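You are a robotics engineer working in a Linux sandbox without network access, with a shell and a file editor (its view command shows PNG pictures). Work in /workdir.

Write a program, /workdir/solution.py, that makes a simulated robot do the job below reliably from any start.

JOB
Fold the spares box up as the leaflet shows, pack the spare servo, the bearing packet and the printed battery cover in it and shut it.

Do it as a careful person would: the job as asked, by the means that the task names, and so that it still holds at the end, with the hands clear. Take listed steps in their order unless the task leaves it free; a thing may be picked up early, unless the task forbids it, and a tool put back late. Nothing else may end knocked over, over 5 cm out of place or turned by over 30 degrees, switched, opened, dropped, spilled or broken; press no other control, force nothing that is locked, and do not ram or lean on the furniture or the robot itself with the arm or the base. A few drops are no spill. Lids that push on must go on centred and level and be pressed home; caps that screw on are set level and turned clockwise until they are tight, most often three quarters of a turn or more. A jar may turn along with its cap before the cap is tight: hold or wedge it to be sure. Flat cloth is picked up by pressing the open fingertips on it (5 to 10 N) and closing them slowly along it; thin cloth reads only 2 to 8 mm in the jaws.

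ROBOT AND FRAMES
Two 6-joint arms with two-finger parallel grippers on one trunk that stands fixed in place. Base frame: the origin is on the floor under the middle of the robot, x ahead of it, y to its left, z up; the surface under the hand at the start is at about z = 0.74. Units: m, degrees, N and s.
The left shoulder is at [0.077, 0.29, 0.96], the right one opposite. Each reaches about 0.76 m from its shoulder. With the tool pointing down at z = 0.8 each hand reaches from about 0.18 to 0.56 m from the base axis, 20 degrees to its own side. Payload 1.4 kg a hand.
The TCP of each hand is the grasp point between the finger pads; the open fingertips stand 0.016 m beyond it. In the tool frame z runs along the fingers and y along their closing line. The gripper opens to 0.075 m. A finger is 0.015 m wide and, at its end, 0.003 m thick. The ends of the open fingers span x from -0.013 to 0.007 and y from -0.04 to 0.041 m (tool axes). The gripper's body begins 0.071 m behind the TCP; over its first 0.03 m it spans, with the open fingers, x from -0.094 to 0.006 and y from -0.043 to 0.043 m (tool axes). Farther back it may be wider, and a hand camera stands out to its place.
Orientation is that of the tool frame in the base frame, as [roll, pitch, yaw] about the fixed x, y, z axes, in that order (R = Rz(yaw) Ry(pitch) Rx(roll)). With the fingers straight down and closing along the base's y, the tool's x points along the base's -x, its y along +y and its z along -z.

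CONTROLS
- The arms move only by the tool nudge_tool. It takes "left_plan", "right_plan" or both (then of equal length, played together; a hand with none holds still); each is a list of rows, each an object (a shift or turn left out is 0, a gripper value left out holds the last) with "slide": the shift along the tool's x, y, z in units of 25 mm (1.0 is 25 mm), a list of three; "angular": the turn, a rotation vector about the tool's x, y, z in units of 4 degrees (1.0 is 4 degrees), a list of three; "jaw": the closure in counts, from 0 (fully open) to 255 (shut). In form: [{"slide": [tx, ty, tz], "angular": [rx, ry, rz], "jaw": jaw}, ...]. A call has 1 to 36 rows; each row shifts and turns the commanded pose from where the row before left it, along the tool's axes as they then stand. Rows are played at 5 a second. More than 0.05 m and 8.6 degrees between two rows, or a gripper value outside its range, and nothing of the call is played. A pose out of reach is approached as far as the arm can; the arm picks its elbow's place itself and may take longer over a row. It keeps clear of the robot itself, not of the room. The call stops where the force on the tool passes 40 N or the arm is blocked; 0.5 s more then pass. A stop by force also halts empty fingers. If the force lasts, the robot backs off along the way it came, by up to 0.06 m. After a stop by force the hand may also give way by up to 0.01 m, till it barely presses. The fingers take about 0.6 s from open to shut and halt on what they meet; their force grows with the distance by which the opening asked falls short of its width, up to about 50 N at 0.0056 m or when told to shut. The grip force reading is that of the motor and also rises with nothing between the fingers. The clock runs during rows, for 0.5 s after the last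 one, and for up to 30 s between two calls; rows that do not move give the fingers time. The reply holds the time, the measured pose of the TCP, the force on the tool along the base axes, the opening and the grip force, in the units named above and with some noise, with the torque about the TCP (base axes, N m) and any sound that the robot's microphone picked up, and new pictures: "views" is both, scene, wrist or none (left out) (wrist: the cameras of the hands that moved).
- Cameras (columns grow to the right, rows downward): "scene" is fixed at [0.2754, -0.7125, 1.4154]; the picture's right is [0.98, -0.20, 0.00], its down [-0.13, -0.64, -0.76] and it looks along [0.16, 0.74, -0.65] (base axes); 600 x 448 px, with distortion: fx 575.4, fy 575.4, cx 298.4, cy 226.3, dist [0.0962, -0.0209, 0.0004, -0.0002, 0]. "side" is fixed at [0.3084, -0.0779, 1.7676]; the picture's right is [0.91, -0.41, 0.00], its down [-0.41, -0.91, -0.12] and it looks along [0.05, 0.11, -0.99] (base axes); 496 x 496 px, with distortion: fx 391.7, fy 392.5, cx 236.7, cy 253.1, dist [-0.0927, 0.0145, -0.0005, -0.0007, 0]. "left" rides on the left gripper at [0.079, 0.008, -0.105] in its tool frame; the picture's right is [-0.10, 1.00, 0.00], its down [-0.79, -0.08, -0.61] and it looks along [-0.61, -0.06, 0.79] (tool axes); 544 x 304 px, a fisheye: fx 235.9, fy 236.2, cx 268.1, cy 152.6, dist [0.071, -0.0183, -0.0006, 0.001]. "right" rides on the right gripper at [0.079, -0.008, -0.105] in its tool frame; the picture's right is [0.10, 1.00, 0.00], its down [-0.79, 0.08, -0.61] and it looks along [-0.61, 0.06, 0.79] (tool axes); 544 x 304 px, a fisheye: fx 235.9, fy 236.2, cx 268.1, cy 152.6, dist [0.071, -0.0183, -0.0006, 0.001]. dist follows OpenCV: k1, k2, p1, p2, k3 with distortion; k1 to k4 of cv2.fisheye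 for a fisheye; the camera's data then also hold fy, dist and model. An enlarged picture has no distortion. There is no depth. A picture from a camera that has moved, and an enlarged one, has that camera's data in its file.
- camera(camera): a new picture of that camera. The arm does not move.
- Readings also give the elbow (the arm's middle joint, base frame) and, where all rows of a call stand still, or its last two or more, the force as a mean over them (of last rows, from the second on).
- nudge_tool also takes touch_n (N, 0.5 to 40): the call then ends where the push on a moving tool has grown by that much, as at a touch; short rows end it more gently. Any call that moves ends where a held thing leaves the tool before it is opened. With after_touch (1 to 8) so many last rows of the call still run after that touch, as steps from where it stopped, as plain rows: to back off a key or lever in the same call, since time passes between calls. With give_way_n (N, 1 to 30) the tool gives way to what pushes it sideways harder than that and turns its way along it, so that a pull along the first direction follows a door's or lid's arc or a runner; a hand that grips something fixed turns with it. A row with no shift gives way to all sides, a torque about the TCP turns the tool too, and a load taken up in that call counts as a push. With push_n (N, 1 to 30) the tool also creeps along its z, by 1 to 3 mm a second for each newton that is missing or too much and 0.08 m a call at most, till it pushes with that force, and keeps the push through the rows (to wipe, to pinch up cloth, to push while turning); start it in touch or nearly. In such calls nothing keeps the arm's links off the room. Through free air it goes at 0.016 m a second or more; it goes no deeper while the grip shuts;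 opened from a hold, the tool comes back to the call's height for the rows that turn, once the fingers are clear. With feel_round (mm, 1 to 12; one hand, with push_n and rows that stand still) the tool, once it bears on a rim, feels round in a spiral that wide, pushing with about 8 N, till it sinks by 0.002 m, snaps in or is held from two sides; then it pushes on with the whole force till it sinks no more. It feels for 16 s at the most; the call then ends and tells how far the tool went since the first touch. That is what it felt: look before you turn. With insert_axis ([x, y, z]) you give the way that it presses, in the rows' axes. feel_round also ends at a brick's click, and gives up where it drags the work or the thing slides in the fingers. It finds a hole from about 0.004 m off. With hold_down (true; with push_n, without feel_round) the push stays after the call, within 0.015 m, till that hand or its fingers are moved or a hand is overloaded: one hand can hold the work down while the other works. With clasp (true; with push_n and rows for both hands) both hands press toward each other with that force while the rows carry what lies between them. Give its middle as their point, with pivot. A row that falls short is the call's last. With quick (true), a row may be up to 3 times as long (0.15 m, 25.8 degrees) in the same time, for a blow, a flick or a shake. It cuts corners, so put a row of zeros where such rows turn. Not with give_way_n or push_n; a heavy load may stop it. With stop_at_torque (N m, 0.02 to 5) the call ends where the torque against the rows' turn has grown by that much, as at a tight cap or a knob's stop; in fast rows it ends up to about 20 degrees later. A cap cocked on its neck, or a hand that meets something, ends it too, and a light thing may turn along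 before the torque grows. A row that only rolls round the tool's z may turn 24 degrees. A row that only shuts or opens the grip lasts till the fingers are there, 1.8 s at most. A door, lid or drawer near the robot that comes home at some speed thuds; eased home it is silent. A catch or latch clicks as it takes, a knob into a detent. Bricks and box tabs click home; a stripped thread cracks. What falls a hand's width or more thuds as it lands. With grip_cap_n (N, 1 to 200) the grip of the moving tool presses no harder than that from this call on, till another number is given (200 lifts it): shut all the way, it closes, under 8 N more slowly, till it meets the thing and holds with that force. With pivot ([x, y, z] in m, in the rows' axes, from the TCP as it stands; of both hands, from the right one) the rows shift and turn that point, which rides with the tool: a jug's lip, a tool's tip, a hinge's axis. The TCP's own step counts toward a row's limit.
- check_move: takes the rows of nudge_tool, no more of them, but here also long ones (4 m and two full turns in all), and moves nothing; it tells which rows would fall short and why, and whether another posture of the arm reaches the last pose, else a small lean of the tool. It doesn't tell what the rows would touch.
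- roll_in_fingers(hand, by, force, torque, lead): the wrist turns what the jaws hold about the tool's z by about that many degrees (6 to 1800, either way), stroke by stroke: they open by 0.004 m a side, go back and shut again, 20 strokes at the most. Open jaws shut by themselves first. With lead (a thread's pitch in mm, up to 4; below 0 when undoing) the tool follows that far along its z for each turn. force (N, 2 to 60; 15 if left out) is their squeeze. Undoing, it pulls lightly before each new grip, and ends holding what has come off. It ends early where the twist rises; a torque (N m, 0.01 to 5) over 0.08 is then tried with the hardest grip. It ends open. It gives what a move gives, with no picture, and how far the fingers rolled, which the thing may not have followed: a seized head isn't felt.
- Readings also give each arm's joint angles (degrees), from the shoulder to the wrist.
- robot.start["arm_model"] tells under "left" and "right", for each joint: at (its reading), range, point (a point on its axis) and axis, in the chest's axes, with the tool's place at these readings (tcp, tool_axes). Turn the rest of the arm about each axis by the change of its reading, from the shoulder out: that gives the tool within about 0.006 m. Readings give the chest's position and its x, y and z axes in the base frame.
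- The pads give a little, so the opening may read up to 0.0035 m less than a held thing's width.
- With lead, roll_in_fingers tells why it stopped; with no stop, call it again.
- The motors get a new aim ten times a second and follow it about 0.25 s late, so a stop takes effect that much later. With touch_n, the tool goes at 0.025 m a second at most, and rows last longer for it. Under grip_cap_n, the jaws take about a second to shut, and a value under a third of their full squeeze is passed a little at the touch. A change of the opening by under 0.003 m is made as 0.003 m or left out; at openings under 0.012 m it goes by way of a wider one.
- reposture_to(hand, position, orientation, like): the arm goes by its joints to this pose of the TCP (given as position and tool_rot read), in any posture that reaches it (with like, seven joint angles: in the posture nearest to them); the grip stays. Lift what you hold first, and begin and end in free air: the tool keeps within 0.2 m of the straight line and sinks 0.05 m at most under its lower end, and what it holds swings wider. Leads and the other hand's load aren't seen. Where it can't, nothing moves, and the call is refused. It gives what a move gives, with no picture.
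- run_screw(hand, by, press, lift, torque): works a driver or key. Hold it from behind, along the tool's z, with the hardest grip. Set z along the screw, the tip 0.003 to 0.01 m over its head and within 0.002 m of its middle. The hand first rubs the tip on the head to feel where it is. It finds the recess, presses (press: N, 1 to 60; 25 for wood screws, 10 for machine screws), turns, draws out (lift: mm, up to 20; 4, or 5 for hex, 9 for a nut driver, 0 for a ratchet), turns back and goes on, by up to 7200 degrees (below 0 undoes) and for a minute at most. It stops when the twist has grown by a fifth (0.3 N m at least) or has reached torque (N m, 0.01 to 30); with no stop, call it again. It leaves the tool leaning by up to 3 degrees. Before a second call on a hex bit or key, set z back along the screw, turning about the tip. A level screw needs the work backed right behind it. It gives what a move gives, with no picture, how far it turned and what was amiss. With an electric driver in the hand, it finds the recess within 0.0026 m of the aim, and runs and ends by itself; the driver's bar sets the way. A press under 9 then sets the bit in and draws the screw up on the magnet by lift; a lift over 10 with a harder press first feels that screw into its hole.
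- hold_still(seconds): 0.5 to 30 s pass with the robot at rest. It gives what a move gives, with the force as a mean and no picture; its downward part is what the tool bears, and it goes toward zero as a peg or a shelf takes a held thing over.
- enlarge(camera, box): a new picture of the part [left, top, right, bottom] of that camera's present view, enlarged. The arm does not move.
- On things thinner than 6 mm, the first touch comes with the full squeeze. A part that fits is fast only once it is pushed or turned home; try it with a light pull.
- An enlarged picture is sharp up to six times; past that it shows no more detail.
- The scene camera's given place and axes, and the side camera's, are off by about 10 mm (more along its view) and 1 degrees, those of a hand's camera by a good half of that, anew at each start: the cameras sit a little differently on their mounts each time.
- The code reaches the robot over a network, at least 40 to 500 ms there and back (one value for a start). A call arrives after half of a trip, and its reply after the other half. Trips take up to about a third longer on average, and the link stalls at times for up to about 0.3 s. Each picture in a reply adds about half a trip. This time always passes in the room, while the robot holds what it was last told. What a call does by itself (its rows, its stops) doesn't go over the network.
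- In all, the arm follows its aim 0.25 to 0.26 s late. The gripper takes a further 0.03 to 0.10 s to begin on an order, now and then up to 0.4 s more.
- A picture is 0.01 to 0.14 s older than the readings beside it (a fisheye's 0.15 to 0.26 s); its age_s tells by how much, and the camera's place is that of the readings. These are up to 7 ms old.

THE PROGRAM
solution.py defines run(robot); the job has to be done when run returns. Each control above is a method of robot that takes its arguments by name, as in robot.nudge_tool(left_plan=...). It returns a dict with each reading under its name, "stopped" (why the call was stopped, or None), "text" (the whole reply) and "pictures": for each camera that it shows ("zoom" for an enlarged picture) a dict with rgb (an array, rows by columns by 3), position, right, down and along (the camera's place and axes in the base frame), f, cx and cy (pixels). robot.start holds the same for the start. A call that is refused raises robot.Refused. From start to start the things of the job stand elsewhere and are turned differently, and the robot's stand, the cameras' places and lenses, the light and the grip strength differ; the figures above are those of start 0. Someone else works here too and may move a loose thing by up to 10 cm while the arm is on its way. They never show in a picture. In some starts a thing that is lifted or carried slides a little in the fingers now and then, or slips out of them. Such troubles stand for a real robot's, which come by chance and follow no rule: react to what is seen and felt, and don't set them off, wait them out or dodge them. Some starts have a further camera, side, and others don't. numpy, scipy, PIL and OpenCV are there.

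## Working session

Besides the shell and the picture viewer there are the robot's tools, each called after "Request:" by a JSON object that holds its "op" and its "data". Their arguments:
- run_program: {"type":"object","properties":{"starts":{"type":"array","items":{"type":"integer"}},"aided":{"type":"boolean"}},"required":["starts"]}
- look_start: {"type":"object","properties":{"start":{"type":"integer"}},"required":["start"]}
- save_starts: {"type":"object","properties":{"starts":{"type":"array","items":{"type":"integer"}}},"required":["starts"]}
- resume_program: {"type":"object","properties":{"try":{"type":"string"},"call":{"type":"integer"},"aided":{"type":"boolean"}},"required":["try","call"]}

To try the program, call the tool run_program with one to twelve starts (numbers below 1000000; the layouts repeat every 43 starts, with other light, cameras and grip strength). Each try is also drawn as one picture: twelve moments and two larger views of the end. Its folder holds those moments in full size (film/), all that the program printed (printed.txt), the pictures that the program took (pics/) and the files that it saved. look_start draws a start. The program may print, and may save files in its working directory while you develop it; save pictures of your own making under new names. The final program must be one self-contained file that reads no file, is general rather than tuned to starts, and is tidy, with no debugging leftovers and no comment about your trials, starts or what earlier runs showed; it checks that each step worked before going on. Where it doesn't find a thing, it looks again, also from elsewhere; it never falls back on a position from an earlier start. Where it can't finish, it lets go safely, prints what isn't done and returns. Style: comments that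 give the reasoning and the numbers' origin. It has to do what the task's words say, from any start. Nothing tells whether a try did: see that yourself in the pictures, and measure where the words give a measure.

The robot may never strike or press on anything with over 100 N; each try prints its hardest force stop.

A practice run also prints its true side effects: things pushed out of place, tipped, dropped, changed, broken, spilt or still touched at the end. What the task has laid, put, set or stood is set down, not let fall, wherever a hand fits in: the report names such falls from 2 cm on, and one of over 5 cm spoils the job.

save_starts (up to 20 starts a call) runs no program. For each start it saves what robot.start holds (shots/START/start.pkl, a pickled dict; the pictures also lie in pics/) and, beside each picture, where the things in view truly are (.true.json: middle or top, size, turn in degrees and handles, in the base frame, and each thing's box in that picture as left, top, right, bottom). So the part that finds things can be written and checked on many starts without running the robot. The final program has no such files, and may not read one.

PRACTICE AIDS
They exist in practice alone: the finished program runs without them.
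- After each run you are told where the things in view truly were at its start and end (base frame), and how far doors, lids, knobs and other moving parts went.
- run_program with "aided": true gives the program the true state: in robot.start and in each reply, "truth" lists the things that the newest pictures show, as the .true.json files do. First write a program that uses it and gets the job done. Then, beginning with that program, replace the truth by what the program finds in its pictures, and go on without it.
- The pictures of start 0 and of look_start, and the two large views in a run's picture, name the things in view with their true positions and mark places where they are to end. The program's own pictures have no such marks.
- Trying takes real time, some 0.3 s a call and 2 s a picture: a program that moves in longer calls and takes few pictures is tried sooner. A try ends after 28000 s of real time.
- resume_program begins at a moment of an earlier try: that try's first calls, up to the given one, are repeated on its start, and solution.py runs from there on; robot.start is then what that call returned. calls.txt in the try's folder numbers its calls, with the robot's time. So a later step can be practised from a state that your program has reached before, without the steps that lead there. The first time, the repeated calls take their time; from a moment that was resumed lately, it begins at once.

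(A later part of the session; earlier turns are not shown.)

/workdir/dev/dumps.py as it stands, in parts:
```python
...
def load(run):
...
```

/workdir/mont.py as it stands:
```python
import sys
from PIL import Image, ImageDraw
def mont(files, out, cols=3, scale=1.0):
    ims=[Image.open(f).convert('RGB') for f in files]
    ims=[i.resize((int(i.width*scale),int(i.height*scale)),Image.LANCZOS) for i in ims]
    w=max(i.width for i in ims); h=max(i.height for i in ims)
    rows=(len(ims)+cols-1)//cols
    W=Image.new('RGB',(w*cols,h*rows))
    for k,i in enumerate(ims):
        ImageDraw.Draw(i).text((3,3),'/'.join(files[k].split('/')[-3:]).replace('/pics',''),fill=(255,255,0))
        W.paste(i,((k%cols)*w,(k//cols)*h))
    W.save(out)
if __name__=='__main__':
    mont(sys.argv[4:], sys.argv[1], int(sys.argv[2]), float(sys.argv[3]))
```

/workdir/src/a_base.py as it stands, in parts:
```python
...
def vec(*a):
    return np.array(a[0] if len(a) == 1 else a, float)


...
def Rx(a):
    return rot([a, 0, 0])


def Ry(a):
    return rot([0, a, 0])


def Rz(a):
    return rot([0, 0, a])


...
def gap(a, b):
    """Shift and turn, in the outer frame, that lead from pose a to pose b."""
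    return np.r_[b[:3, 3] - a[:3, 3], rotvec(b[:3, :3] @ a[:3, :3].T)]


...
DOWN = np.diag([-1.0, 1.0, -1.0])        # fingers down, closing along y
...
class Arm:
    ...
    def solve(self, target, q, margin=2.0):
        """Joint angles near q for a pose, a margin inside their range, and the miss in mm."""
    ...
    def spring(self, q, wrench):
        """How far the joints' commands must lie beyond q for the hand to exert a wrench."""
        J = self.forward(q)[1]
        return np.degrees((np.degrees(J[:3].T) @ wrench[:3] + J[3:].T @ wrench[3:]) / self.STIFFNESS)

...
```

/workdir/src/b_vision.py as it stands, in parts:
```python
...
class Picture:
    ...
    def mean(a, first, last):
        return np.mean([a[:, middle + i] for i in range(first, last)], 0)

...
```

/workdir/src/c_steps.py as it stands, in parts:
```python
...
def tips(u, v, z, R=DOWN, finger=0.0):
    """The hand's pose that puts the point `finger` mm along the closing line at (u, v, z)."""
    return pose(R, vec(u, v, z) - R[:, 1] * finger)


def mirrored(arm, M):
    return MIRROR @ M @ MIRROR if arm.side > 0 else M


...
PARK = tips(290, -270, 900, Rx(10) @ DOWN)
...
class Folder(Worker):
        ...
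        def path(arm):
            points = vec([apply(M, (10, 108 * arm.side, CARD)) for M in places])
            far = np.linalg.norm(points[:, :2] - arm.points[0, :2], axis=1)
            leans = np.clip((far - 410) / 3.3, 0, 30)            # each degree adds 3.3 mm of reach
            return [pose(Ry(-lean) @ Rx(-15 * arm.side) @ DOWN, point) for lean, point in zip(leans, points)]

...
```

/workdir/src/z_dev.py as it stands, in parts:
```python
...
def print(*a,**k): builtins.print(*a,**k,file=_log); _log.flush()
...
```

```bash
cd /workdir; cat dev/dumps.py; cat src/b_vision.py
```

```text
from dry import *
from PIL import Image
NAME={'front wall':'front','wall top':'top','inner wall':'inner','back wall':'back','left lid wing':'left wing','right lid wing':'right wing','lid flap':'flap'}
def load(run):
    shots,ad=pickle.load(open(f'/workdir/runs/{run}/dump.pkl','rb')); arms={}
    for d in ad: a=Arm.__new__(Arm); a.__dict__.update(d); a.trace=[]; arms[a.name]=a
    P=[]
    for s in shots:
        a=arms[s['arm']]; a.q,a.reading,a.width=s['q'],s['reading'],s['width']; p=Picture(s['data'],a); p.s=s
        p.true={NAME.get(n[11:],n[11:]):t['now'] for n,t in s['truth'].items() if n.startswith('spares box ') and 'now' in t}
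        P.append(p)
    return P,arms
def ck(run,tag): return pickle.load(open(f'/workdir/runs/{run}/ck_{tag}.pkl','rb'))[0]
def sheet(ims,cols,path='/tmp/a.png'):
    ims=list(ims)+[np.zeros_like(ims[0])]*(-len(ims)%cols)
    Image.fromarray(np.vstack([np.hstack(ims[i:i+cols]) for i in range(0,len(ims),cols)]).astype(np.uint8)).save(path)

# ------------------------------------------------------------- the box's shape
# Box frame: origin on the table under the middle of the base, u towards the lid, v to the
# left, z up. The outlines were measured in rectified pictures of the flat blank.

CARD = 1.6


def both_halves(half):
    return half + [(u, -v) for u, v in half[::-1]]


def list_panels():
    """name: (parent, a point of the crease, its axis, outline); parents come first."""
    panels = {
        'base': (None, None, None, both_halves([(-62, 86), (62, 86)])),
        'front': ('base', (-62, 0), (0, 1, 0), both_halves([(-116, 87), (-62, 87)])),
        'top': ('front', (-116, 0), (0, 1, 0), both_halves([(-121, 83.7), (-116, 83.7)])),
        'inner': ('top', (-121, 0), (0, 1, 0), both_halves(
            [(-173.5, 30), (-175.3, 32), (-175.3, 63), (-173.5, 65), (-173.5, 81), (-121, 83.7)])),
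        'back': ('base', (62, 0), (0, -1, 0), both_halves([(62, 86), (116, 86)])),
        'lid': ('back', (116, 0), (0, -1, 0), both_halves([(116, 82.7), (232.5, 82.7)])),
        'flap': ('lid', (232.5, 0), (0, -1, 0), both_halves([(232.5, 78), (279, 66.5)])),
    }
    ear = [(59.7, 88), (59.7, 138.5), (99.5, 138.5), (119, 128.5), (119, 88)]
    wing = [(121, 82.4), (122.5, 93), (128, 102), (138, 111), (152, 120), (172, 129.5),
            (209.5, 129.5), (227, 82.4)]
    for name, s in (('left', 1), ('right', -1)):
        side = [(-59.7, 86 * s), (-59.7, 140 * s), (59.7, 140 * s), (59.7, 86 * s)]
        panels[name + ' side'] = ('base', (0, 86 * s), (s, 0, 0), side)
        for end, e in (('front', -1), ('back', 1)):
            panels[f'{name} {end} ear'] = (name + ' side', (59.7 * e, 0), (0, -e, 0),
                                           [(u * e, v * s) for u, v in ear])
        panels[name + ' wing'] = ('lid', (0, 82.4 * s), (s, 0, 0), [(u, v * s) for u, v in wing])
    return panels


PANELS = list_panels()


def fold(angles):
    """Each panel's pose in the box frame, given the creases' angles (flat if left out)."""
    poses = {'base': np.eye(4)}
    for name, (parent, point, axis, _) in PANELS.items():
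        if parent:
            poses[name] = poses[parent] @ about((*point, CARD / 2), rot(vec(axis) * angles.get(name, 0)))
    return poses


def inside(outline, points):
    """Which of the points (..., 2) lie within an outline."""
    x, y = points[..., 0], points[..., 1]
    odd = np.zeros(x.shape, bool)
    for (x0, y0), (x1, y1) in zip(outline, outline[1:] + outline[:1]):
        if y0 != y1:
            odd ^= ((y0 > y) != (y1 > y)) & (x < x0 + (y - y0) * (x1 - x0) / (y1 - y0))
    return odd


def list_rims(spacing=5.0):
    """Points along all panels' rims: their panel's number, flat place and outward normal."""
    owner, points, normals = [], [], []
    for k, (_, _, _, outline) in enumerate(PANELS.values()):
        for a, b in zip(vec(outline), np.roll(vec(outline), -1, 0)):
            length = np.linalg.norm(b - a)
            if length < 9:
                continue
            normal = vec(a[1] - b[1], b[0] - a[0]) / length
            if inside(outline, (a + b) / 2 + normal):
                normal = -normal
            for t in np.linspace(3, length - 3, int(length / spacing)) / length:
                owner.append(k)
                points.append((*(a + t * (b - a)), CARD / 2))
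                normals.append((*normal, 0))
    return np.array(owner), vec(points), vec(normals)


RIM_OWNER, RIM_POINT, RIM_NORMAL = list_rims()


def covered(panel_poses, rays):
    """Which rays (..., 3) from a camera meet the card; the poses are in the camera's frame."""
    hit = np.zeros(rays.shape[:-1], bool)
    for name, M in panel_poses.items():
        eye, d = inv(M)[:3, 3], rays @ M[:3, :3]
        t = (CARD / 2 - eye[2]) / np.where(np.abs(d[..., 2]) < 1e-9, 1e-9, d[..., 2])
        hit |= (t > 0) & inside(PANELS[name][3], eye[:2] + t[..., None] * d[..., :2])
    return hit


# ------------------------------------------------------------------ pictures

def hand_solids(width):
    """Corners of the two fingers and of the gripper's body, in the fingertip frame. A finger
    is a triangular plate, straight on the camera's side, that thickens towards its root."""
    fingers = [vec([(x, s * (width / 2 + y), -z) for z, thick in ((0, 3), (27, 7), (70, 25), (87, 25))
                    for x in (6, -6 - 0.9 * z) for y in (0, thick)]) for s in (1, -1)]
    body = vec([(x, y, z) for x in (6, -94) for y in (-47, -20, 20, 47) for z in (-83, -110)])
    return [*fingers, body]


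class Picture:
    """A picture with its lens and pose, and per pixel: warmth, greenness, brightness, R - B."""

    def __init__(self, data, arm=None):
        self.rgb, self.arm = data['rgb'], arm
        self.panels = {}                 # the box's panels in the room, where they are known
        self.focal = vec(data['f'], data.get('fy', data['f']))
        self.centre = vec(data['cx'], data['cy'])
        self.dist, self.fisheye = data.get('dist'), data.get('model') == 'fisheye'
        axes = Rotation.from_matrix(vec(data['right'], data['down'], data['along']).T).as_matrix()
        self.pose = pose(axes, vec(data['position']) * 1e3)
        self.hand = np.zeros(self.rgb.shape[:2], np.float32)
        if arm:
            self.q, self.reading = arm.q, arm.reading
            self.nominal = inv(arm.reading) @ self.pose
            self.pose = self.pose_with(arm.offset, arm.mount)
            self.hand = self.own_hand(arm.width)
        r, g, b = np.moveaxis(self.rgb.astype(np.float32), 2, 0)
        total = r + g + b + 20
        self.colour = np.dstack([(r - b) / total, (2 * g - r - b) / total, total / 3, r - b])

    def pose_with(self, offset, mount):
        return self.arm.corrected(self.q, self.reading, offset) @ self.nominal @ mount

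    def own_hand(self, width):
        """The pixels that the camera's own gripper covers, with 5 pixels to spare."""
        mask = np.zeros(self.rgb.shape[:2], np.uint8)
        for solid in hand_solids(width)[:3]:
            pixels = self.pixels(apply(inv(self.nominal @ self.arm.mount), solid))
            cv2.fillConvexPoly(mask, cv2.convexHull(pixels.round().astype(np.int32)), 1)
        return cv2.dilate(mask, np.ones((11, 11))).astype(np.float32)

    def bend(self, a):
        """The lens's radial law, of the angle (fisheye) or its tangent."""
        d, a2 = self.dist, np.minimum(a * a, 2.2)
        if d is None:
            return a
        if self.fisheye:
            return a * (1 + a2 * (d[0] + a2 * (d[1] + a2 * (d[2] + a2 * d[3]))))
        return a * (1 + a2 * (d[0] + a2 * (d[1] + a2 * d[4])))

    def pixels(self, X):
        """Pixels of points given in the camera's frame."""
        r = np.maximum(np.hypot(X[..., 0], X[..., 1]), 1e-9)
        a = np.arctan2(r, X[..., 2]) if self.fisheye else r / np.maximum(X[..., 2], 1e-3)
        return X[..., :2] * (self.bend(a) / r)[..., None] * self.focal + self.centre

    def rays(self, pixels):
        """Unit rays, in the camera's frame, through pixels."""
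        xy = (pixels - self.centre) / self.focal
        r = np.maximum(np.linalg.norm(xy, axis=-1), 1e-9)
        a = r
        for _ in range(5):
            a = a * r / self.bend(a)
        a = a if self.fisheye else np.arctan(a)
        return np.concatenate([xy * (np.sin(a) / r)[..., None], np.cos(a)[..., None]], -1)

    def at(self, pixels, image=None):
        """The colour figures at an (n, m, 2) array of pixels; zero outside the picture."""
        p = np.clip(pixels, -9, 9999).astype(np.float32)
        return cv2.remap(self.colour if image is None else image, p[..., 0], p[..., 1], cv2.INTER_LINEAR)

    def seen(self, points):
        """The colour figures at an (n, m, 3) array of points of the room."""
        return self.at(self.pixels(apply(inv(self.pose), points)))

    def shows_card(self, points):
        """Which of the points lie in line with a part of the box."""
        view = inv(self.pose)
        return covered({name: view @ M for name, M in self.panels.items()}, apply(view, points))

    def hsv(self, points):
        """Hue (degrees), saturation and value (0 to 1) at such an array; 0 where it is hidden."""
        pixels = self.pixels(apply(inv(self.pose), points))
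        rgb = self.at(pixels, self.rgb) * (self.at(pixels, 1 - self.hand) > 0.99)[..., None]
        return np.moveaxis(cv2.cvtColor(rgb.astype(np.float32) / 255, cv2.COLOR_RGB2HSV), 2, 0)


def cardness(colour, card):
    """0 to 1: how much a colour is like the card's (warmth, greenness)."""
    off = ((colour[..., 0] - card[0]) / 0.06) ** 4 + ((colour[..., 1] - card[1]) / 0.06) ** 4
    return np.exp(-0.5 * off) * np.clip((colour[..., 2] - 30) / 20, 0, 1)


def rims_in_camera(box, angles):
    """The rim points on the faces that a camera sees, their normals, and the panels' poses."""
    poses = {name: box @ M for name, M in fold(angles).items()}
    M = vec(list(poses.values()))[RIM_OWNER]
    X = np.einsum('nij,nj->ni', M[:, :3, :3], RIM_POINT) + M[:, :3, 3]
    face = M[:, :3, 2] * -np.sign(np.sum(M[:, :3, 2] * X, 1))[:, None]
    return X + face * CARD / 2, np.einsum('nij,nj->ni', M[:, :3, :3], RIM_NORMAL), face, poses


def card_colour(picture, box, angles):
    """The card's colour in this picture: the median of the tan pixels just inside its rims."""
    X, out, _, _ = rims_in_camera(box, angles)
    c = picture.at(picture.pixels(np.stack([X - 10 * out, X - 25 * out]))).reshape(-1, 4)
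    c = c[(c[:, 2] > 55) & (c[:, 0] > 0.05) & (c[:, 0] < 0.3) & (np.abs(c[:, 1]) < 0.08)]
    return np.median(c[:, :2], 0) if len(c) > 20 else vec(0.15, 0.01)


def find_edges(picture, box, angles, card, reach):
    """Looks across the box's expected outline, reach pixels each way, for the step from card
    to grey. Returns the rim points' numbers, the pixels found and the normals there."""
    X, out, face, poses = rims_in_camera(box, angles)
    p = picture.pixels(X)
    along = picture.pixels(X + np.cross(face, out)) - p
    n = along[:, ::-1] * (-1, 1) / (np.linalg.norm(along, axis=1)[:, None] + 1e-9)
    n *= np.sign(np.sum((picture.pixels(X + out) - p) * n, 1))[:, None]
    beyond = picture.rays(p[:, None] + n[:, None] * vec(3, 6)[:, None])
    k = np.nonzero((X[:, 2] > 20) & ~covered(poses, beyond).any(1))[0]
    if not len(k):
        return k, p[k], n[k]
    s = np.arange(-reach - 4, reach + 4.1, 0.5)
    colour = picture.at(p[k, None] + s[:, None] * n[k, None])
    middle = np.arange(8, len(s) - 8)

    def mean(a, first, last):
        return np.mean([a[:, middle + i] for i in range(first, last)], 0)

    like = cardness(colour, card)
    warmth = mean(colour[..., 0], 4, 9)
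    # Fingers (dark) and the items (coloured) hide the card: their rims are not its edges.
    grey = (mean(colour[..., 2], 4, 9) > 0.5 * mean(colour[..., 2], -7, -2)) \
        & (warmth < card[0] - 0.07) & (warmth > -0.2)
    slope = mean(colour[..., 3], -2, 0) - mean(colour[..., 3], 1, 3)
    score = slope * grey * (mean(like, -7, -2) - mean(like, 3, 8) > 0.55)
    score *= 1 - 0.3 * np.abs(s[middle]) / reach
    near = np.clip(score.argmax(1)[:, None] + np.arange(-3, 4), 0, len(middle) - 1)
    weight = np.take_along_axis(slope, near, 1)
    weight = np.maximum(weight - 0.4 * weight.max(1)[:, None], 0) + 1e-6
    shift = np.sum(weight * s[middle][near], 1) / weight.sum(1)
    found = score.max(1) > 3
    return k[found], (p[k] + shift[:, None] * n[k])[found], n[k][found]


def edge_misses(picture, box, angles, edges):
    k, found, n = edges
    return np.sum((picture.pixels(rims_in_camera(box, angles)[0][k]) - found) * n, 1)


def camera_from_blank(picture, box):
    """Where the camera truly was, judged by the flat blank's outline alone; None if unclear."""
    first = inv(picture.pose) @ match_blank([picture], box, 60, 10)[0]
    card, x = card_colour(picture, first, {}), np.zeros(6)
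    for reach in (30, 16, 8, 4, 3):
        edges = find_edges(picture, twist(x) @ first, {}, card, reach)
        if len(edges[0]) < 60:
            return None
        x = least_squares(lambda x: np.r_[edge_misses(picture, twist(x) @ first, {}, edges),
                                          x / vec(60, 60, 60, 15, 15, 15)],
                          x, loss='cauchy', f_scale=max(reach / 6, 0.5)).x
    misses = np.abs(edge_misses(picture, twist(x) @ first, {}, edges))
    return box @ inv(twist(x) @ first) if np.percentile(misses, 75) < 0.6 else None


# The open fingers' outermost corners as the hand's camera sees them, in the fingertip frame.
CORNERS = vec((5.9, -39.8, 0), (5.9, 39.8, 0))


def find_fingertips(pictures):
    """Pixels of the two black fingertips, in the median of several pictures of one hand."""
    grey = np.median([p.colour[..., 2] for p in pictures], 0)
    found = []
    for u, v in pictures[0].pixels(apply(inv(pictures[0].nominal), CORNERS)).astype(int):
        window = cv2.resize(grey[v - 32:v + 44, u - 32:u + 32], None, fx=4, fy=4,
                            interpolation=cv2.INTER_CUBIC)
        dark = window < (np.percentile(window, 5) + np.median(window[:32])) / 2
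        labels = cv2.connectedComponents(dark.astype(np.uint8))[1]
        finger = labels == np.bincount(labels[-1], dark[-1]).argmax()
        top = np.argmax(finger.sum(1) >= 6)
        column = np.nonzero(finger[top + 8:top + 16])[1].mean()
        found.append((column / 4 - 0.4 + u - 32, top / 4 - 0.5 + v - 32))
    return vec(found)


def calibrate(pictures, box):
    """Fits each arm's joint offsets and camera mount, and the blank's place, to pictures of
    the flat blank. Returns the blank's pose and the share of the pictures that agree."""
    arms = list(dict.fromkeys(p.arm for p in pictures))
    own = {arm: [p for p in pictures if p.arm is arm] for arm in arms}
    tips = {arm: find_fingertips(own[arm]) for arm in arms}
    views = [(p, camera_from_blank(p, box)) for p in pictures]
    views = [(p, inv(box) @ camera) for p, camera in views if camera is not None]

    def parts(x):
        return ({arm: (x[12 * i:12 * i + 6], twist(x[12 * i + 6:12 * i + 12]))
                 for i, arm in enumerate(arms)}, box @ twist([x[-3], x[-2], 0, 0, 0, x[-1]]))

    def view_misses(x):
        errors, blank = parts(x)
        to_tip = {arm: inv(own[arm][0].nominal @ errors[arm][1]) for arm in arms}
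        # The arms repeat a pose to about 1.2 mm and 0.25 degrees.
        return vec([gap(p.pose_with(*errors[p.arm]) @ to_tip[p.arm], blank @ camera @ to_tip[p.arm])
                    for p, camera in views]) / vec(1.2, 1.2, 1.2, 0.25, 0.25, 0.25)

    def misses(x):
        errors, _ = parts(x)
        fingers = [own[arm][0].pixels(apply(inv(own[arm][0].nominal @ errors[arm][1]), CORNERS))
                   - tips[arm] for arm in arms]
        # Expected sizes, from the task's figures: joints 2.5 degrees, mount 6 mm and 0.5 degrees.
        prior = x[:-3] / np.tile([2.5] * 6 + [6] * 3 + [0.5] * 3, len(arms))
        return np.r_[view_misses(x).ravel(), np.ravel(fingers) / 0.5, prior, x[-3:] / 100]

    if any(sum(p.arm is arm for p, _ in views) < 3 for arm in arms):
        return box, 0.0
    x = least_squares(misses, np.zeros(12 * len(arms) + 3), loss='soft_l1').x
    errors, blank = parts(x)
    for arm in arms:
        arm.calibrate(*errors[arm])
    for p in pictures:
        p.pose = p.pose_with(*errors[p.arm])
    return blank, np.sum(np.abs(view_misses(x)).max(1) < 4) / len(pictures)


def track(pictures, box, angles, doubts, slip=10.0):
    """Fits the box's place on the table (off by about slip mm) and the creases named in doubts
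    (off by about so many degrees) to the outline in the pictures.

    Returns the pose, all angles, each fitted angle's spread and the number of edge points."""
    names = list(doubts)
    spread = np.r_[slip, slip, slip / 2, [doubts[n] for n in names],
                   np.tile([1.2] * 3 + [0.25] * 3, len(pictures))]

    def state(x):
        x = x * spread
        placed = box @ twist([x[0], x[1], 0, 0, 0, x[2]])
        cameras = x[3 + len(names):].reshape(-1, 6)
        folded = {**angles, **{n: angles.get(n, 0) + a for n, a in zip(names, x[3:])}}
        return placed, folded, [twist(c) @ inv(p.pose) @ placed for p, c in zip(pictures, cameras)]

    def misses(x):
        _, folded, views = state(x)
        return np.concatenate([edge_misses(p, v, folded, e) for p, v, e in zip(pictures, views, edges)])

    x = np.zeros(len(spread))
    cards = [card_colour(p, v, angles) for p, v in zip(pictures, state(x)[2])]
    for reach in (24, 12, 6, 3):
        _, folded, views = state(x)
        edges = [find_edges(p, v, folded, c, reach) for p, v, c in zip(pictures, views, cards)]
        for _ in range(3):
            # Gauss-Newton with Cauchy weights; neighbouring edge points err alike, hence 1 px.
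            r = misses(x)
            J = np.stack([(misses(x + 0.01 * d) - r) / 0.01 for d in np.eye(len(x))], 1)
            w = 1 / (1 + (r / max(reach / 5, 0.7)) ** 2) / max(reach / 5, 1) ** 2
            information = J.T @ (J * w[:, None]) + np.eye(len(x))
            x = x - np.linalg.solve(information, J.T @ (w * r) + x)
    placed, folded, _ = state(x)
    sigma = np.sqrt(np.diag(np.linalg.inv(information))) * spread
    return placed, folded, dict(zip(names, sigma[3:])), int(np.sum(np.abs(misses(x)) < 1.5))
```

```bash
cd /workdir; cat src/b2_table.py
```

```text
# -------------------------------------------------------- what lies on the table

class Grid:
    """Square cells over a part of the table; rows run along x and columns along y."""

    def __init__(self, centre, half, cell):
        self.cell, self.origin = cell, vec(centre) - half
        self.shape = tuple((2 * np.broadcast_to(half, 2) / cell).astype(int) + 1)
        self.points = np.moveaxis(np.indices(self.shape), 0, 2) * cell + self.origin

    def room(self, height):
        return np.dstack([self.points, np.full(self.shape, TABLE + height)])

    def draw(self, outlines):
        """The cells within any of the convex outlines."""
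        mask = np.zeros(self.shape, np.uint8)
        for outline in outlines:
            cells = (vec(outline)[:, :2] - self.origin)[:, ::-1] / self.cell
            cv2.fillConvexPoly(mask, cv2.convexHull((cells * 16).round().astype(np.int32)), 1, shift=4)
        return mask > 0

    def meets(self, mask, outlines):
        return (self.draw(outlines) & mask).any()

    def grow(self, mask, by):
        return cv2.distanceTransform((~mask).astype(np.uint8), cv2.DIST_L2, 5) <= by / self.cell

    def match(self, evidence, template):
        """The best score of a template that is centred on its own origin, and where that is."""
        scores = cv2.matchTemplate(evidence.astype(np.float32), template.astype(np.float32), cv2.TM_CCORR)
        i = np.unravel_index(scores.argmax(), scores.shape)
        return scores[i] / np.abs(template).sum(), self.origin + (i + vec(template.shape) // 2) * self.cell


def oblong(length, width, u=0, v=0):
    return [(u + a * length / 2, v + b * width / 2) for a, b in ((1, 1), (1, -1), (-1, -1), (-1, 1))]


def laid(M, outline, height=0):
    return apply(M, [(*p, height) for p in outline])


def blank_outlines(box):
    return [laid(box, panel[3]) for panel in PANELS.values()]


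def match_blank(pictures, near, reach, turn):
    """The flat blank's pose, within reach mm and turn degrees of `near`, and a score up to 1."""
    grid, own = Grid(near[:2, 3], 310 + reach, 4), Grid((0, 0), 308, 4)
    evidence = np.zeros(grid.shape)
    for picture in pictures:
        warmth, green, bright, _ = np.moveaxis(picture.seen(grid.room(CARD)), 2, 0)
        known = (bright > 70) & (np.abs(green) < 0.08) & (np.abs(warmth - 0.07) < 0.2)
        if known.sum() > 500:
            # Only tan card and grey table are left; the light's cast shifts both alike.
            middle = np.mean(np.percentile(warmth[known], (10, 95)))
            evidence += np.clip((warmth - middle) / 0.04, -1, 1) * known
    found = []
    for yaw in yaw_of(near) + np.arange(-turn, turn + 1, 2):
        card = own.grow(own.draw(blank_outlines(pose(Rz(yaw)))), 0)
        rim = card & own.grow(~card, 30)
        score, place = grid.match(np.clip(evidence, -1, 1), rim * 1.0 - (own.grow(card, 24) & ~card))
        found.append((score, *place, yaw))
    score, *place = max(found)
    return on_table(*place), score


class Item:
    """A thing to pack: a coloured block whose length lies along its own x."""

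    def __init__(self, name, size, hues, saturation, widths, slot, label=None, tabs=None, pales=False):
        self.name, self.size, self.hues, self.saturation = name, size, hues, saturation
        self.label, self.tabs, self.pales = label, tabs, pales
        self.widths, self.turn, self.slot = widths, max(widths), slot
        self.pose = None

    def outlines(self, M):
        return [laid(M, outline) for outline in (oblong(*self.size[:2]), self.tabs) if outline]

    def evidence(self, picture, grid):
        """+1 where the cells have the item's colour, -1 where not, 0 where they are hidden."""
        points = grid.room(self.size[2])
        hue, saturation, value = picture.hsv(points)
        own = ((hue - self.hues[0]) % 360 < self.hues[1] - self.hues[0]) \
            & (saturation > self.saturation) & (value > 0.14)
        if self.pales:
            # Blur and glare turn orange to tan, which counts wherever no card lies behind.
            own |= (np.abs(hue - 32) < 20) & (saturation > np.where(value > 0.9, 0.1, 0.27)) \
                & (value > 0.3) & ~grid.grow(picture.shows_card(points), 8)
        if not self.label:               # close over print and slots
            own = ~grid.grow(~grid.grow(own, 6), 6)
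        return np.where(own, 1.0, -1.0 * (value > 0.14))

    def template(self, yaw, eye, grid):
        """How it looks in the plane of its top, from a camera at `eye` beside and above it."""
        M, height = pose(Rz(yaw)), self.size[2]

        def sunk(points, depth):
            return points + (eye - points) * depth / (eye[2] - height + depth)

        top = laid(M, oblong(*self.size[:2]))
        shape = grid.draw([np.r_[top, sunk(top, height)]]
                          + ([np.r_[sunk(laid(M, self.tabs), 2), sunk(laid(M, self.tabs), height - 2)]]
                             if self.tabs else []))
        label = grid.draw([laid(M, self.label)] if self.label else [])
        return 2.0 * (shape & ~label) - grid.grow(shape, 7)

    def match(self, picture, near, reach):
        """The best score (1 is perfect) and pose within reach mm of a point."""
        eye = picture.pose[:3, 3] - (*near, TABLE)
        best = (-1, near, 0)
        for cell, yaws in ((2, np.arange(0, 360 if self.label else 180, 10)), (0.8, np.arange(-6, 7, 1.5))):
            grid, own = Grid(best[1], 64 + reach, cell), Grid((0, 0), 64, cell)
            evidence = self.evidence(picture, grid)
            best = max(((*grid.match(evidence, self.template(yaw, eye, own)), yaw) for yaw in best[2] + yaws),
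                       key=lambda found: found[0])
            reach = 4
        return best[0], on_table(*best[1], best[2])

    def search(self, picture, allowed):
        """Scores and poses of all patches of about its colour and size."""
        own = BENCH.grow((self.evidence(picture, BENCH) > 0) & allowed, 3).astype(np.uint8)
        _, _, stats, centres = cv2.connectedComponentsWithStats(own)
        share = stats[:, cv2.CC_STAT_AREA] * BENCH.cell ** 2 / np.prod(self.size[:2])
        return [self.match(picture, BENCH.origin + centre[::-1] * BENCH.cell, 16)
                for centre in centres[(share > 0.5) & (share < 3.5)]]


def list_items():
    """Sizes and colours as measured in the hand cameras' pictures, and each one's width in the
    jaws by the hand's turn against it. They lie side by side in the box, at v = slot; the middle
    one goes in held by its ends (turn 90), where the fingers have room."""
    return [Item('battery cover', (72, 44, 18), (-15, 11), 0.5, {0: 44}, -47),
            Item('servo', (41, 36, 20), (200, 245), 0.4, {0: 40}, 48, oblong(35, 19, 0, -4.5), oblong(54, 3, 0, 7.5)),
            Item('bearing packet', (56, 38, 18), (14, 30), 0.52, {0: 38, 90: 56}, 0, pales=True)]


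BENCH = Grid((460, 0), vec(320, 480), 3)     # all of the table that the hands can reach


def locate(item, pictures, allowed, least=0.55):
    """Gives an item the pose within the allowed cells that fits best; False if none fits well."""
    found = [(score - np.linalg.norm(picture.pose[:3, 3] - M[:3, 3]) / 2000, score, M)
             for picture in pictures for score, M in item.search(picture, allowed) if score > least]
    if found:                            # among good fits the nearest camera's is the most exact
        _, item.score, item.pose = max(found, key=lambda f: f[0])
    return bool(found)


def free_table(pictures, box, items):
    """The cells of bare table around the flat blank, counting it and the items as bare.

    The table is plain grey: any edge or colour belongs to a thing or to the table's rim."""
    card = BENCH.grow(BENCH.draw(blank_outlines(box)), 9)
    feet = [foot for item in items for foot in item.outlines(item.pose)]
    busy, weights = np.zeros(BENCH.shape), np.zeros(BENCH.shape)
    for picture in pictures:
        eye = picture.pose[:3, 3]
        _, saturation, value = picture.hsv(BENCH.room(0))
        shapes = [np.r_[foot, eye + (foot - eye) * (eye[2] - TABLE) / (eye[2] - TABLE - 20)] for foot in feet]
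        known = ~BENCH.grow(value < 0.06, 9) & ~card & ~BENCH.grow(BENCH.draw(shapes), 18)
        steep = np.hypot(*np.gradient(cv2.GaussianBlur(np.log(value + 0.05), (0, 0), 0.7)))
        weight = known * (np.linalg.norm(BENCH.room(0) - eye, axis=2) / 300) ** -5
        busy += weight * np.maximum(steep / 0.045, saturation / 0.27)
        weights += weight
    busy = busy > weights
    # Specks under 300 mm2 are shadows' edges.
    _, labels, stats, _ = cv2.connectedComponentsWithStats(busy.astype(np.uint8))
    busy &= stats[labels, cv2.CC_STAT_AREA] * BENCH.cell ** 2 > 300
    # Gaps under 24 mm are closed, so that the inside of a tray does not count as table.
    labels = cv2.connectedComponents((~BENCH.grow(busy, 12)).astype(np.uint8), connectivity=4)[1]
    return BENCH.grow(labels == np.bincount(labels[card]).argmax(), 10)
```

```bash
cd /workdir/dev; cat dry.py | head -30; cat > /tmp/s1.py <<'E'
import sys; sys.path.insert(0,'/workdir/dev')
from dumps import *
np.set_printoptions(precision=2,suppress=True,linewidth=200)
for run in ['072_start2','072_start13','072_start4','072_start6','072_start19','072_start9','069_start1','069_start7']:
    P,arms=load(run)
    for a in arms.values():
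        own=[p for p in P[:18] if p.arm is a]
        aims=[tips(250,-140,960),tips(390,-200,930),PARK,tips(300, -80, 950), tips(360, -120, 815, Rx(-18) @ DOWN),
                          tips(360, -30, 820, Rx(45) @ DOWN), tips(460, -90, 820, Ry(-15) @ DOWN),
                          tips(340, -40, 825, Rz(90) @ DOWN), tips(340, -60, 830, Rx(35) @ Rz(90) @ DOWN)]
        off=a.offset; a.offset=np.zeros(6); D=[];S=[];G=[]
        for p,M in zip(own,aims):
            q,_=a.solve(mirrored(a,M),p.q); D.append(q-p.q); S.append(a.spring(q,vec(0,0,1,0,0,0))); G.append(gap(p.reading,mirrored(a,M))[:3])
        D,S,G=map(np.array,(D,S,G)); f=(D*S).sum()/(S*S).sum()
        print(run,a.name[0],'mean',D.mean(0),'sd',D.std(0),'f %.2f'%f,'lag',G.mean(0).round(1),G.std(0).round(1))
print(S.mean(0))
E
python3 /tmp/s1.py
```

```text
"""dry run: IK only. usage: from dry import *"""
import os,pickle,sys
os.chdir('/tmp')
src=''.join(open(f'/workdir/src/{n}.py').read() for n in ('a_base','b_vision','b2_table','c_steps','d_job'))
exec(src,globals())
np.set_printoptions(precision=1,suppress=True,linewidth=200)
_row=Arm.row
def _checked(self,target,wrench,o):
    q,miss=self.solve(target,self.aim_q); self.trace.append((miss,q[2],np.minimum(q-self.range[:,0],self.range[:,1]-q).min(),*target[:3,3])); return _row(self,target,wrench,o)
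Arm.row=_checked
class Dry(Job):
    def __init__(s,start=6):
        class Rb: pass
        r=Rb(); r.start=pickle.load(open(f'/workdir/shots/{start}/start.pkl','rb')); Job.__init__(s,r); s.out=[]
        for a in s.arms: a.trace=[]
    def call(s,control,**k):
        for a in s.arms: a.q=a.aim_q.copy(); a.reading=a.forward(a.q)[0]
        s.reply={'stopped':None,'text':''}; return s.reply
    def note(s,tag,*a):
        for a in s.arms:
            if a.trace:
                t=vec(a.trace); a.trace=[]
                if t[:,0].max()>1 or t[:,1].min()<45 or t[:,2].min()<6: s.out.append(f'{tag[:10]}:{a.name[0]} miss{t[:,0].max():.0f} el{t[:,1].min():.0f} lim{t[:,2].min():.0f}')
    def cheat(s): pass
    def snap(s,*a): pass
    def true_angles(s): return {'back':90,'flap':90}
    def true_box(s): return s.box
    def tell(s,tag,*a): s.note(tag)
    def save(s,tag): s.note(tag); s.out.append(f'[{tag}]')
    def view_from(s,places): s.travel({a:[Way(M,OPEN)] for a,M in places.items()}); s.note('view'); return []
072_start2 l mean [ 0.06  0.03 -0.25  0.08  0.01  0.06] sd [0.17 0.16 0.28 0.43 0.1  0.19] f 0.38 lag [ 0.7 -0.8  0.9] [0.8 0.9 1.5]
072_start2 r mean [ 0.04  0.21 -0.35  0.02 -0.07  0.07] sd [0.14 0.3  0.24 0.29 0.17 0.18] f 0.30 lag [1.  1.3 0.5] [1.1 1.  1.6]
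072_start13 l mean [ 0.15 -0.05  0.06 -0.11  0.07  0.19] sd [0.16 0.22 0.25 0.26 0.1  0.13] f 0.02 lag [ 0.1 -0.8  0.3] [0.8 0.9 1.4]
072_start13 r mean [-0.1   0.06 -0.26  0.28 -0.02 -0.05] sd [0.09 0.23 0.25 0.25 0.19 0.15] f 0.50 lag [ 0.5 -0.1  0.9] [1.  0.6 0.7]
072_start4 l mean [-0.02 -0.07 -0.03 -0.06 -0.06 -0.  ] sd [0.18 0.29 0.14 0.21 0.21 0.18] f 0.24 lag [ 0.3 -0.3  0.7] [0.9 1.  1.2]
072_start4 r mean [ 0.11  0.04 -0.21  0.25  0.04  0.16] sd [0.12 0.21 0.13 0.13 0.18 0.15] f 0.25 lag [0.2 0.6 0.9] [0.6 0.8 0.9]
072_start6 l mean [-0.01 -0.07  0.08 -0.12 -0.05  0.02] sd [0.14 0.2  0.19 0.26 0.17 0.18] f 0.25 lag [ 0.1 -0.1  0.5] [0.7 0.7 0.8]
072_start6 r mean [ 0.11  0.05 -0.32  0.24  0.04  0.15] sd [0.1  0.23 0.3  0.26 0.19 0.22] f 0.48 lag [0.  1.  1.4] [1.  0.9 1.2]
072_start19 l mean [ 0.   -0.06  0.04 -0.15  0.04  0.  ] sd [0.18 0.31 0.21 0.17 0.22 0.13] f -0.05 lag [ 0.3 -0.2  0.2] [0.7 1.4 1.2]
072_start19 r mean [-0.   -0.04 -0.14  0.03 -0.02  0.  ] sd [0.18 0.33 0.35 0.33 0.13 0.22] f 0.29 lag [0.5 0.4 1. ] [0.8 1.  1.6]
072_start9 l mean [-0.   -0.04 -0.1   0.03 -0.09 -0.02] sd [0.14 0.18 0.29 0.25 0.2  0.28] f 0.38 lag [ 0.4 -0.6  1. ] [0.9 0.8 1. ]
072_start9 r mean [ 0.04  0.13 -0.29  0.14 -0.07 -0.03] sd [0.12 0.27 0.32 0.21 0.27 0.11] f 0.39 lag [0.8 0.6 0.8] [1.4 1.2 1.2]
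069_start1 l mean [-0.1  -0.08 -0.13  0.07  0.01  0.02] sd [0.19 0.28 0.24 0.29 0.21 0.23] f 0.28 lag [0.6 0.3 0.9] [1.3 1.2 1.1]
069_start1 r mean [ 0.13 -0.02 -0.1  -0.05 -0.06  0.11] sd [0.15 0.23 0.22 0.16 0.18 0.18] f 0.27 lag [0.1 1.3 0.7] [0.9 1.3 0.9]
069_start7 l mean [-0.08 -0.07 -0.03 -0.08  0.   -0.04] sd [0.16 0.35 0.4  0.25 0.15 0.21] f -0.00 lag [ 0.6 -0.4  0.7] [1. 1. 1.]
069_start7 r mean [ 0.02  0.19 -0.34  0.03 -0.07  0.09] sd [0.09 0.38 0.5  0.37 0.26 0.2 ] f 0.28 lag [0.9 1.  0.6] [1.4 0.8 1.5]
[ 0.   -0.23 -0.16  0.1  -0.14  0.02]
```

```bash
cd /workdir; for s in 2 13 19; do echo "-- $s"; grep -n "NOTE\|BACK\|== " runs/072_start$s/log.txt | cut -c1-170 | head -22; done; grep -n -A1 "reposture" runs/072_start19/calls.txt | cut -c1-150 | head
```

```text
-- 2
7:== cal 20 t=68.4
11:   NOTE 28 stopped in row 3 (left hand): the held thing left the tool; the commanded pose is now the  
12:   BACK OFF ['bring', 'move']  stopped in row 3 (left hand): 
28:== placed 81 t=173.2
41:== sides 121 t=276.5
68:== ears 215 t=522.9
72:== tipped 224 t=546.0
81:   NOTE 236 stopped in row 3 (right hand): the held thing left the tool; the commanded pose is now the 
84:   NOTE 242  heard: click, click
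87:== front 248 t=600.1
95:== flap 279 t=667.9
106:== wings 309 t=755.1
114:== open 326 t=796.1
129:== packed 381 t=894.7
-- 13
7:== cal 20 t=72.0
20:== placed 46 t=134.9
33:== sides 86 t=247.0
60:== ears 180 t=516.6
64:== tipped 189 t=542.0
73:   NOTE 201 stopped in row 3 (right hand): the held thing left the tool; the commanded pose is now the 
76:   NOTE 207  heard: click, click
79:== front 213 t=601.0
87:== flap 244 t=676.2
98:== wings 274 t=770.0
106:== open 291 t=814.8
120:== packed 344 t=923.7
-- 19
7:== cal 20 t=70.1
27:== placed 79 t=180.9
46:== sides 151 t=356.4
71:== ears 237 t=592.0
75:== tipped 246 t=616.3
86:   NOTE 263  heard: click, click
89:== front 269 t=670.4
97:== flap 300 t=740.6
108:== wings 330 t=830.2
116:== open 347 t=872.1
131:   BACK OFF ['<lambda>', 'pack']  the grip has missed
134:== packed 426 t=1014.7
150:== shut 453 t=1089.1
418:418 999.4 s reposture_to
419-419 1001.9 s nudge_tool
420:420 1002.9 s reposture_to
421-421 1003.8 s nudge_tool
```

```bash
cd /workdir; echo 5; sed -n '/== flap/,$p' runs/072_start5/log.txt | cut -c1-170 | head -22; echo 9;  sed -n '/== open/,$p' runs/072_start9/log.txt | cut -c1-190 | head -24; echo 11; head -16 runs/072_start11/log.txt | cut -c1-190
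```

```text
5
== flap 253 t=725.4
256 hold fl43 |L[165.  41.   0.] w56 F[ 3. -2. 25.]
261 stroke Rw36 |R[178. -81.  43.] lag[ 2. -9. -0.] w75 F[ 6. -4. -1.]
262 most Rw172 |R[176. -36.   9.] lag[ 5. -2. -4.] w20 F[-2. -2.  8.]
263 folded Rw95 |R[179. -99.  96.] w75 F[-0.  1. -3.]
268 LOOK
271 hold |R[160. -48.  -0.] lag[10.  8.  0.] w57 F[ 0. -1. 27.]
   REACH 272 left miss 1 elbow 14 q[31. 76. 20. 78. 88. 28.]
   REACH 273 left miss 2 elbow 14 q[33. 83. 16. 75. 88. 30.]
   REACH 274 left miss 2 elbow 14 q[32. 81. 23. 71. 88. 30.]
   REACH 275 left miss 5 elbow 14 q[34. 83. 18. 72. 86. 31.]
   REACH 276 left miss 16 elbow 5 q[26. 82. 23. 68. 61. 24.]
276 stroke Lw2 |L[184.  80.  27.] lag[-3.  9. 15.] w75 F[-1.  7. 13.]
   REACH 277 left miss 28 elbow 5 q[26. 82. 24. 69. 62. 24.]
   NOTE 277 stopped in row 2 (left hand): the force on the tool passed its limit at 40 N (the readings 
   BACK OFF ['fold_up', 'move']  stopped in row 2 (left hand): 
   REACH 278 left miss 0 elbow 26 q[26. 82. 25. 69. 62. 24.]
   REACH 279 left miss 1 elbow 14 q[24. 80. 27. 73. 62. 22.]
   REACH 280 left miss 19 elbow 5 q[24. 70. 25. 75. 62. 23.]
   REACH 285 left miss 0 elbow 31 q[  1.   1. 109.  68.  80.  -2.]
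288 LOOK db[-0.  2. -2.]
291 hold |R[160. -44.  -0.] lag[10.  4.  0.] w55 F[ 2.  0. 26.]
9
== open 328 t=877.3
331 cover [ 449. -193.] 86 s0.89 e[-0. -1.]-1
335 grip bk30 |R[  72. -200.    2.] w44 F[0. 0. 2.]
339 set down |R[  3. -45.  11.] w44 F[-0. -0.  2.]
344 cover [381. -35.] 2 s0.81 e[1. 2.]2
347 servo [410. 233.] -3 s0.79 e[ 0. -3.]-1
351 grip |L[ 30. 225.   3.] w40 F[ 0. -0.  2.]
355 set down |L[ 2. 46. 10.] w40 F[ 0. -2.  4.]
360 servo [382.  47.] -3 s0.72 e[ 3. -5.]-1
363 packet [701. 116.] 7 s0.95 e[ 4. -1.]0
363 draw bearing packet [701.  116.2] -> [488. 162.] bk27 Lw89 lid-2
370 pressed |L[324. 110.  20.] w0 F[-0. -0. 10.]
372 slid |L[ 96. 161.   3.] lag[15. -6. 15.] w0 F[ 3. -0.  3.]
383 packet [700. 114.] 7 s0.95 e[ 3. -3.]0
383 draw bearing packet [700.  114.3] -> [488. 162.]
390 pressed |L[325. 107.  20.] w0 F[-3.  2.  9.]
392 slid |L[ 98. 160.   3.] lag[13. -5. 15.] w0 F[ 5. -0.  2.]
403 packet [699. 114.] 7 s0.94 e[ 3. -3.]0
403 draw bearing packet [699.5 114. ] -> [488. 162.]
   NOTE 410 stopped in row 6 (left hand): the arm was blocked (hand on something outside); the command 
   BACK OFF ['both', 'move']  stopped in row 6 (left hand): 
422 packet [700. 114.] 7 s0.95 e[ 3. -3.]0
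422 draw bearing packet [700.1 113.8] -> [488. 162.]
   NOTE 429 stopped in row 6 (left hand): the arm was blocked (hand on something outside); the command 
11
3 blank 0.73 db[-5. -5.  3.]
17 cal 1.00 db[ 4.  1. -0.]
line 5
20 cover [ 470. -146.] 127 s0.89 e[-2. -2.]1
20 servo [309. 238.] -42 s0.77 e[-3. -1.]2
20 packet [574. 239.] 46 s0.83 e[-1. -1.]-4
== cal 20 t=74.1
24 cover [ 473. -142.] 130 s0.89 e[1. 2.]4
28 grip |R[  -7. -230.    1.] w44 F[1. 0. 2.]
28 shift battery cover [ 472.6 -142.2] -> [ 452. -186.]
32 set down |R[ -46. -256.    3.] w44 F[-0.  1.  0.]
37 cover [ 449. -191.] 87 s0.92 e[-0. -2.]-0
40 packet [576. 241.] 47 s0.95 e[0. 0.]-2
40 draw bearing packet [575.9 240.6] -> [500. 210.]
47 pressed |L[272.  58.  17.] w0 F[-3.  0.  9.]
48 slid db[-79. -31.   0.] |L[267.  57.  18.] lag[ 8.  2. -0.] w0 F[4. 0. 8.]
```

```bash
cd /workdir; sed -n '17,34p' runs/072_start11/log.txt | cut -c1-190; ls runs/072_start9 runs/072_start9/film; python3 mont.py /tmp/a.png 2 1 runs/072_start9/film/*11* runs/072_start11/film/*00* 2>&1 | tail -1
```

```text
53 packet [495. 210.] 52 s0.94 e[-0. -0.]2
58 grip db[-79. -31.   0.] |L[270.  58.   0.] lag[ 1. -1.  5.] w38 F[-1. -0.  1.]
58 shift bearing packet [495.3 209.6] -> [404. 258.] db[-79. -31.   0.]
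62 set down db[-79. -31.  -0.] |L[212. 146.   3.] w38 F[-0.  0.  0.]
67 packet [401. 259.] 0 s0.90 e[-1.  2.]1
70 LOOK db[-79. -31.  -0.]
   NOTE 72  left hand out of reach, : row 2 (row 2: the arm would meet the robot's body; short by 0.003 m and 0.0 degrees)
   BACK OFF ['both', 'move']  out of reach
83 LOOK
86 packet [400. 260.] 0 s0.95 e[-2.  2.]1
90 grip |L[209. 148.   1.] w56 F[ 1.  0. -1.]
90 shift bearing packet [400.2 259.6] -> [446. 264.]
94 set down |L[253. 131.   2.] w56 F[-1. -0.  0.]
99 packet [441. 265.] 0 s0.95 e[-1.  3.]-0
102 LOOK
   NOTE 104  left hand out of reach, : row 2 (row 2: the arm would meet the robot's body; short by 0.003 m and 0.0 degrees)
   BACK OFF ['both', 'move']  out of reach
115 LOOK
runs/072_start9:
calls.txt
ck_cal.pkl
ck_ears.pkl
ck_flap.pkl
ck_front.pkl
ck_open.pkl
ck_placed.pkl
ck_sides.pkl
ck_tipped.pkl
ck_wings.pkl
dump.pkl
film
film.png
log.txt
pics
printed.txt
solution.py

runs/072_start9/film:
00_0s.png
01_37s.png
02_85s.png
03_146s.png
04_208s.png
05_289s.png
06_405s.png
07_560s.png
08_733s.png
09_907s.png
10_1068s.png
11_1215s.png
```

```bash
cd /workdir; python3 mont.py /tmp/a.png 2 1 runs/072_start9/film/10_1068s.png runs/072_start11/film/00_0s.png; cat runs/072_start11/printed.txt | head -5; python3 - <<'E'
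import json,glob
for s in range(20):
    f=glob.glob(f'/workdir/shots/{s}/pics/*scene.true.json')+glob.glob(f'/workdir/shots/{s}/*scene.true.json')
    if not f: continue
    T=json.load(open(f[0])); T=T if isinstance(T,list) else T.get('things',T)
    d={t['name']:t for t in T}
    print(s,' '.join(f"{n.split()[-1][:6]}({d[n]['centre'][0]*1e3:.0f},{d[n]['centre'][1]*1e3:.0f},{d[n]['yaw']+(90 if 'box' in n else 0):.0f})" for n in ('spares box','printed battery cover','spare servo','bearing packet') if n in d))
E
```

```text
0 box(364,-33,-16) cover(354,-241,-85) servo(254,191,-93) packet(397,179,-88)
1 box(391,93,0) cover(293,-112,-59) servo(327,283,-10) packet(438,278,166)
2 box(308,34,-7) cover(316,-186,-123) servo(231,191,-51) packet(330,208,-26)
3 box(349,38,29) cover(258,-188,87) servo(279,243,92) packet(390,245,-96)
4 box(331,-39,-12) cover(284,-198,-170) servo(287,201,-77) packet(386,155,-130)
5 box(477,-84,-6) cover(466,-293,-123) servo(356,74,-107) packet(542,99,-104)
6 box(373,37,-1) cover(392,-167,151) servo(334,242,-49) packet(511,222,95)
7 box(383,81,3) cover(272,-228,-99) servo(199,134,96) packet(326,212,7)
8 box(336,21,32) cover(376,-231,-15) servo(307,200,13) packet(406,205,106)
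9 box(466,41,-25) cover(487,-180,62) servo(406,229,-3) packet(695,123,-173)
10 box(414,-74,19) cover(322,-289,-101) servo(353,140,65) packet(482,156,-93)
11 box(369,61,29) cover(475,-143,-144) servo(316,241,-44) packet(580,241,49)
12 box(367,16,17) cover(426,-181,80) servo(380,191,155) packet(488,203,-39)
13 box(373,-63,-32) cover(311,-278,148) servo(270,148,41) packet(512,93,-178)
14 box(328,16,-21) cover(270,-217,29) servo(269,178,143) packet(571,186,-152)
15 box(380,-7,-23) cover(300,-211,-62) servo(264,201,165) packet(407,200,156)
16 box(360,77,6) cover(469,-127,129) servo(261,242,43) packet(441,235,-147)
17 box(362,11,-28) cover(383,-212,-94) servo(540,193,170) packet(460,192,-119)
18 box(339,16,-18) cover(325,-230,-123) servo(302,189,158) packet(502,186,-54)
19 box(408,-87,24) cover(393,-267,41) servo(241,122,26) packet(507,135,111)
```

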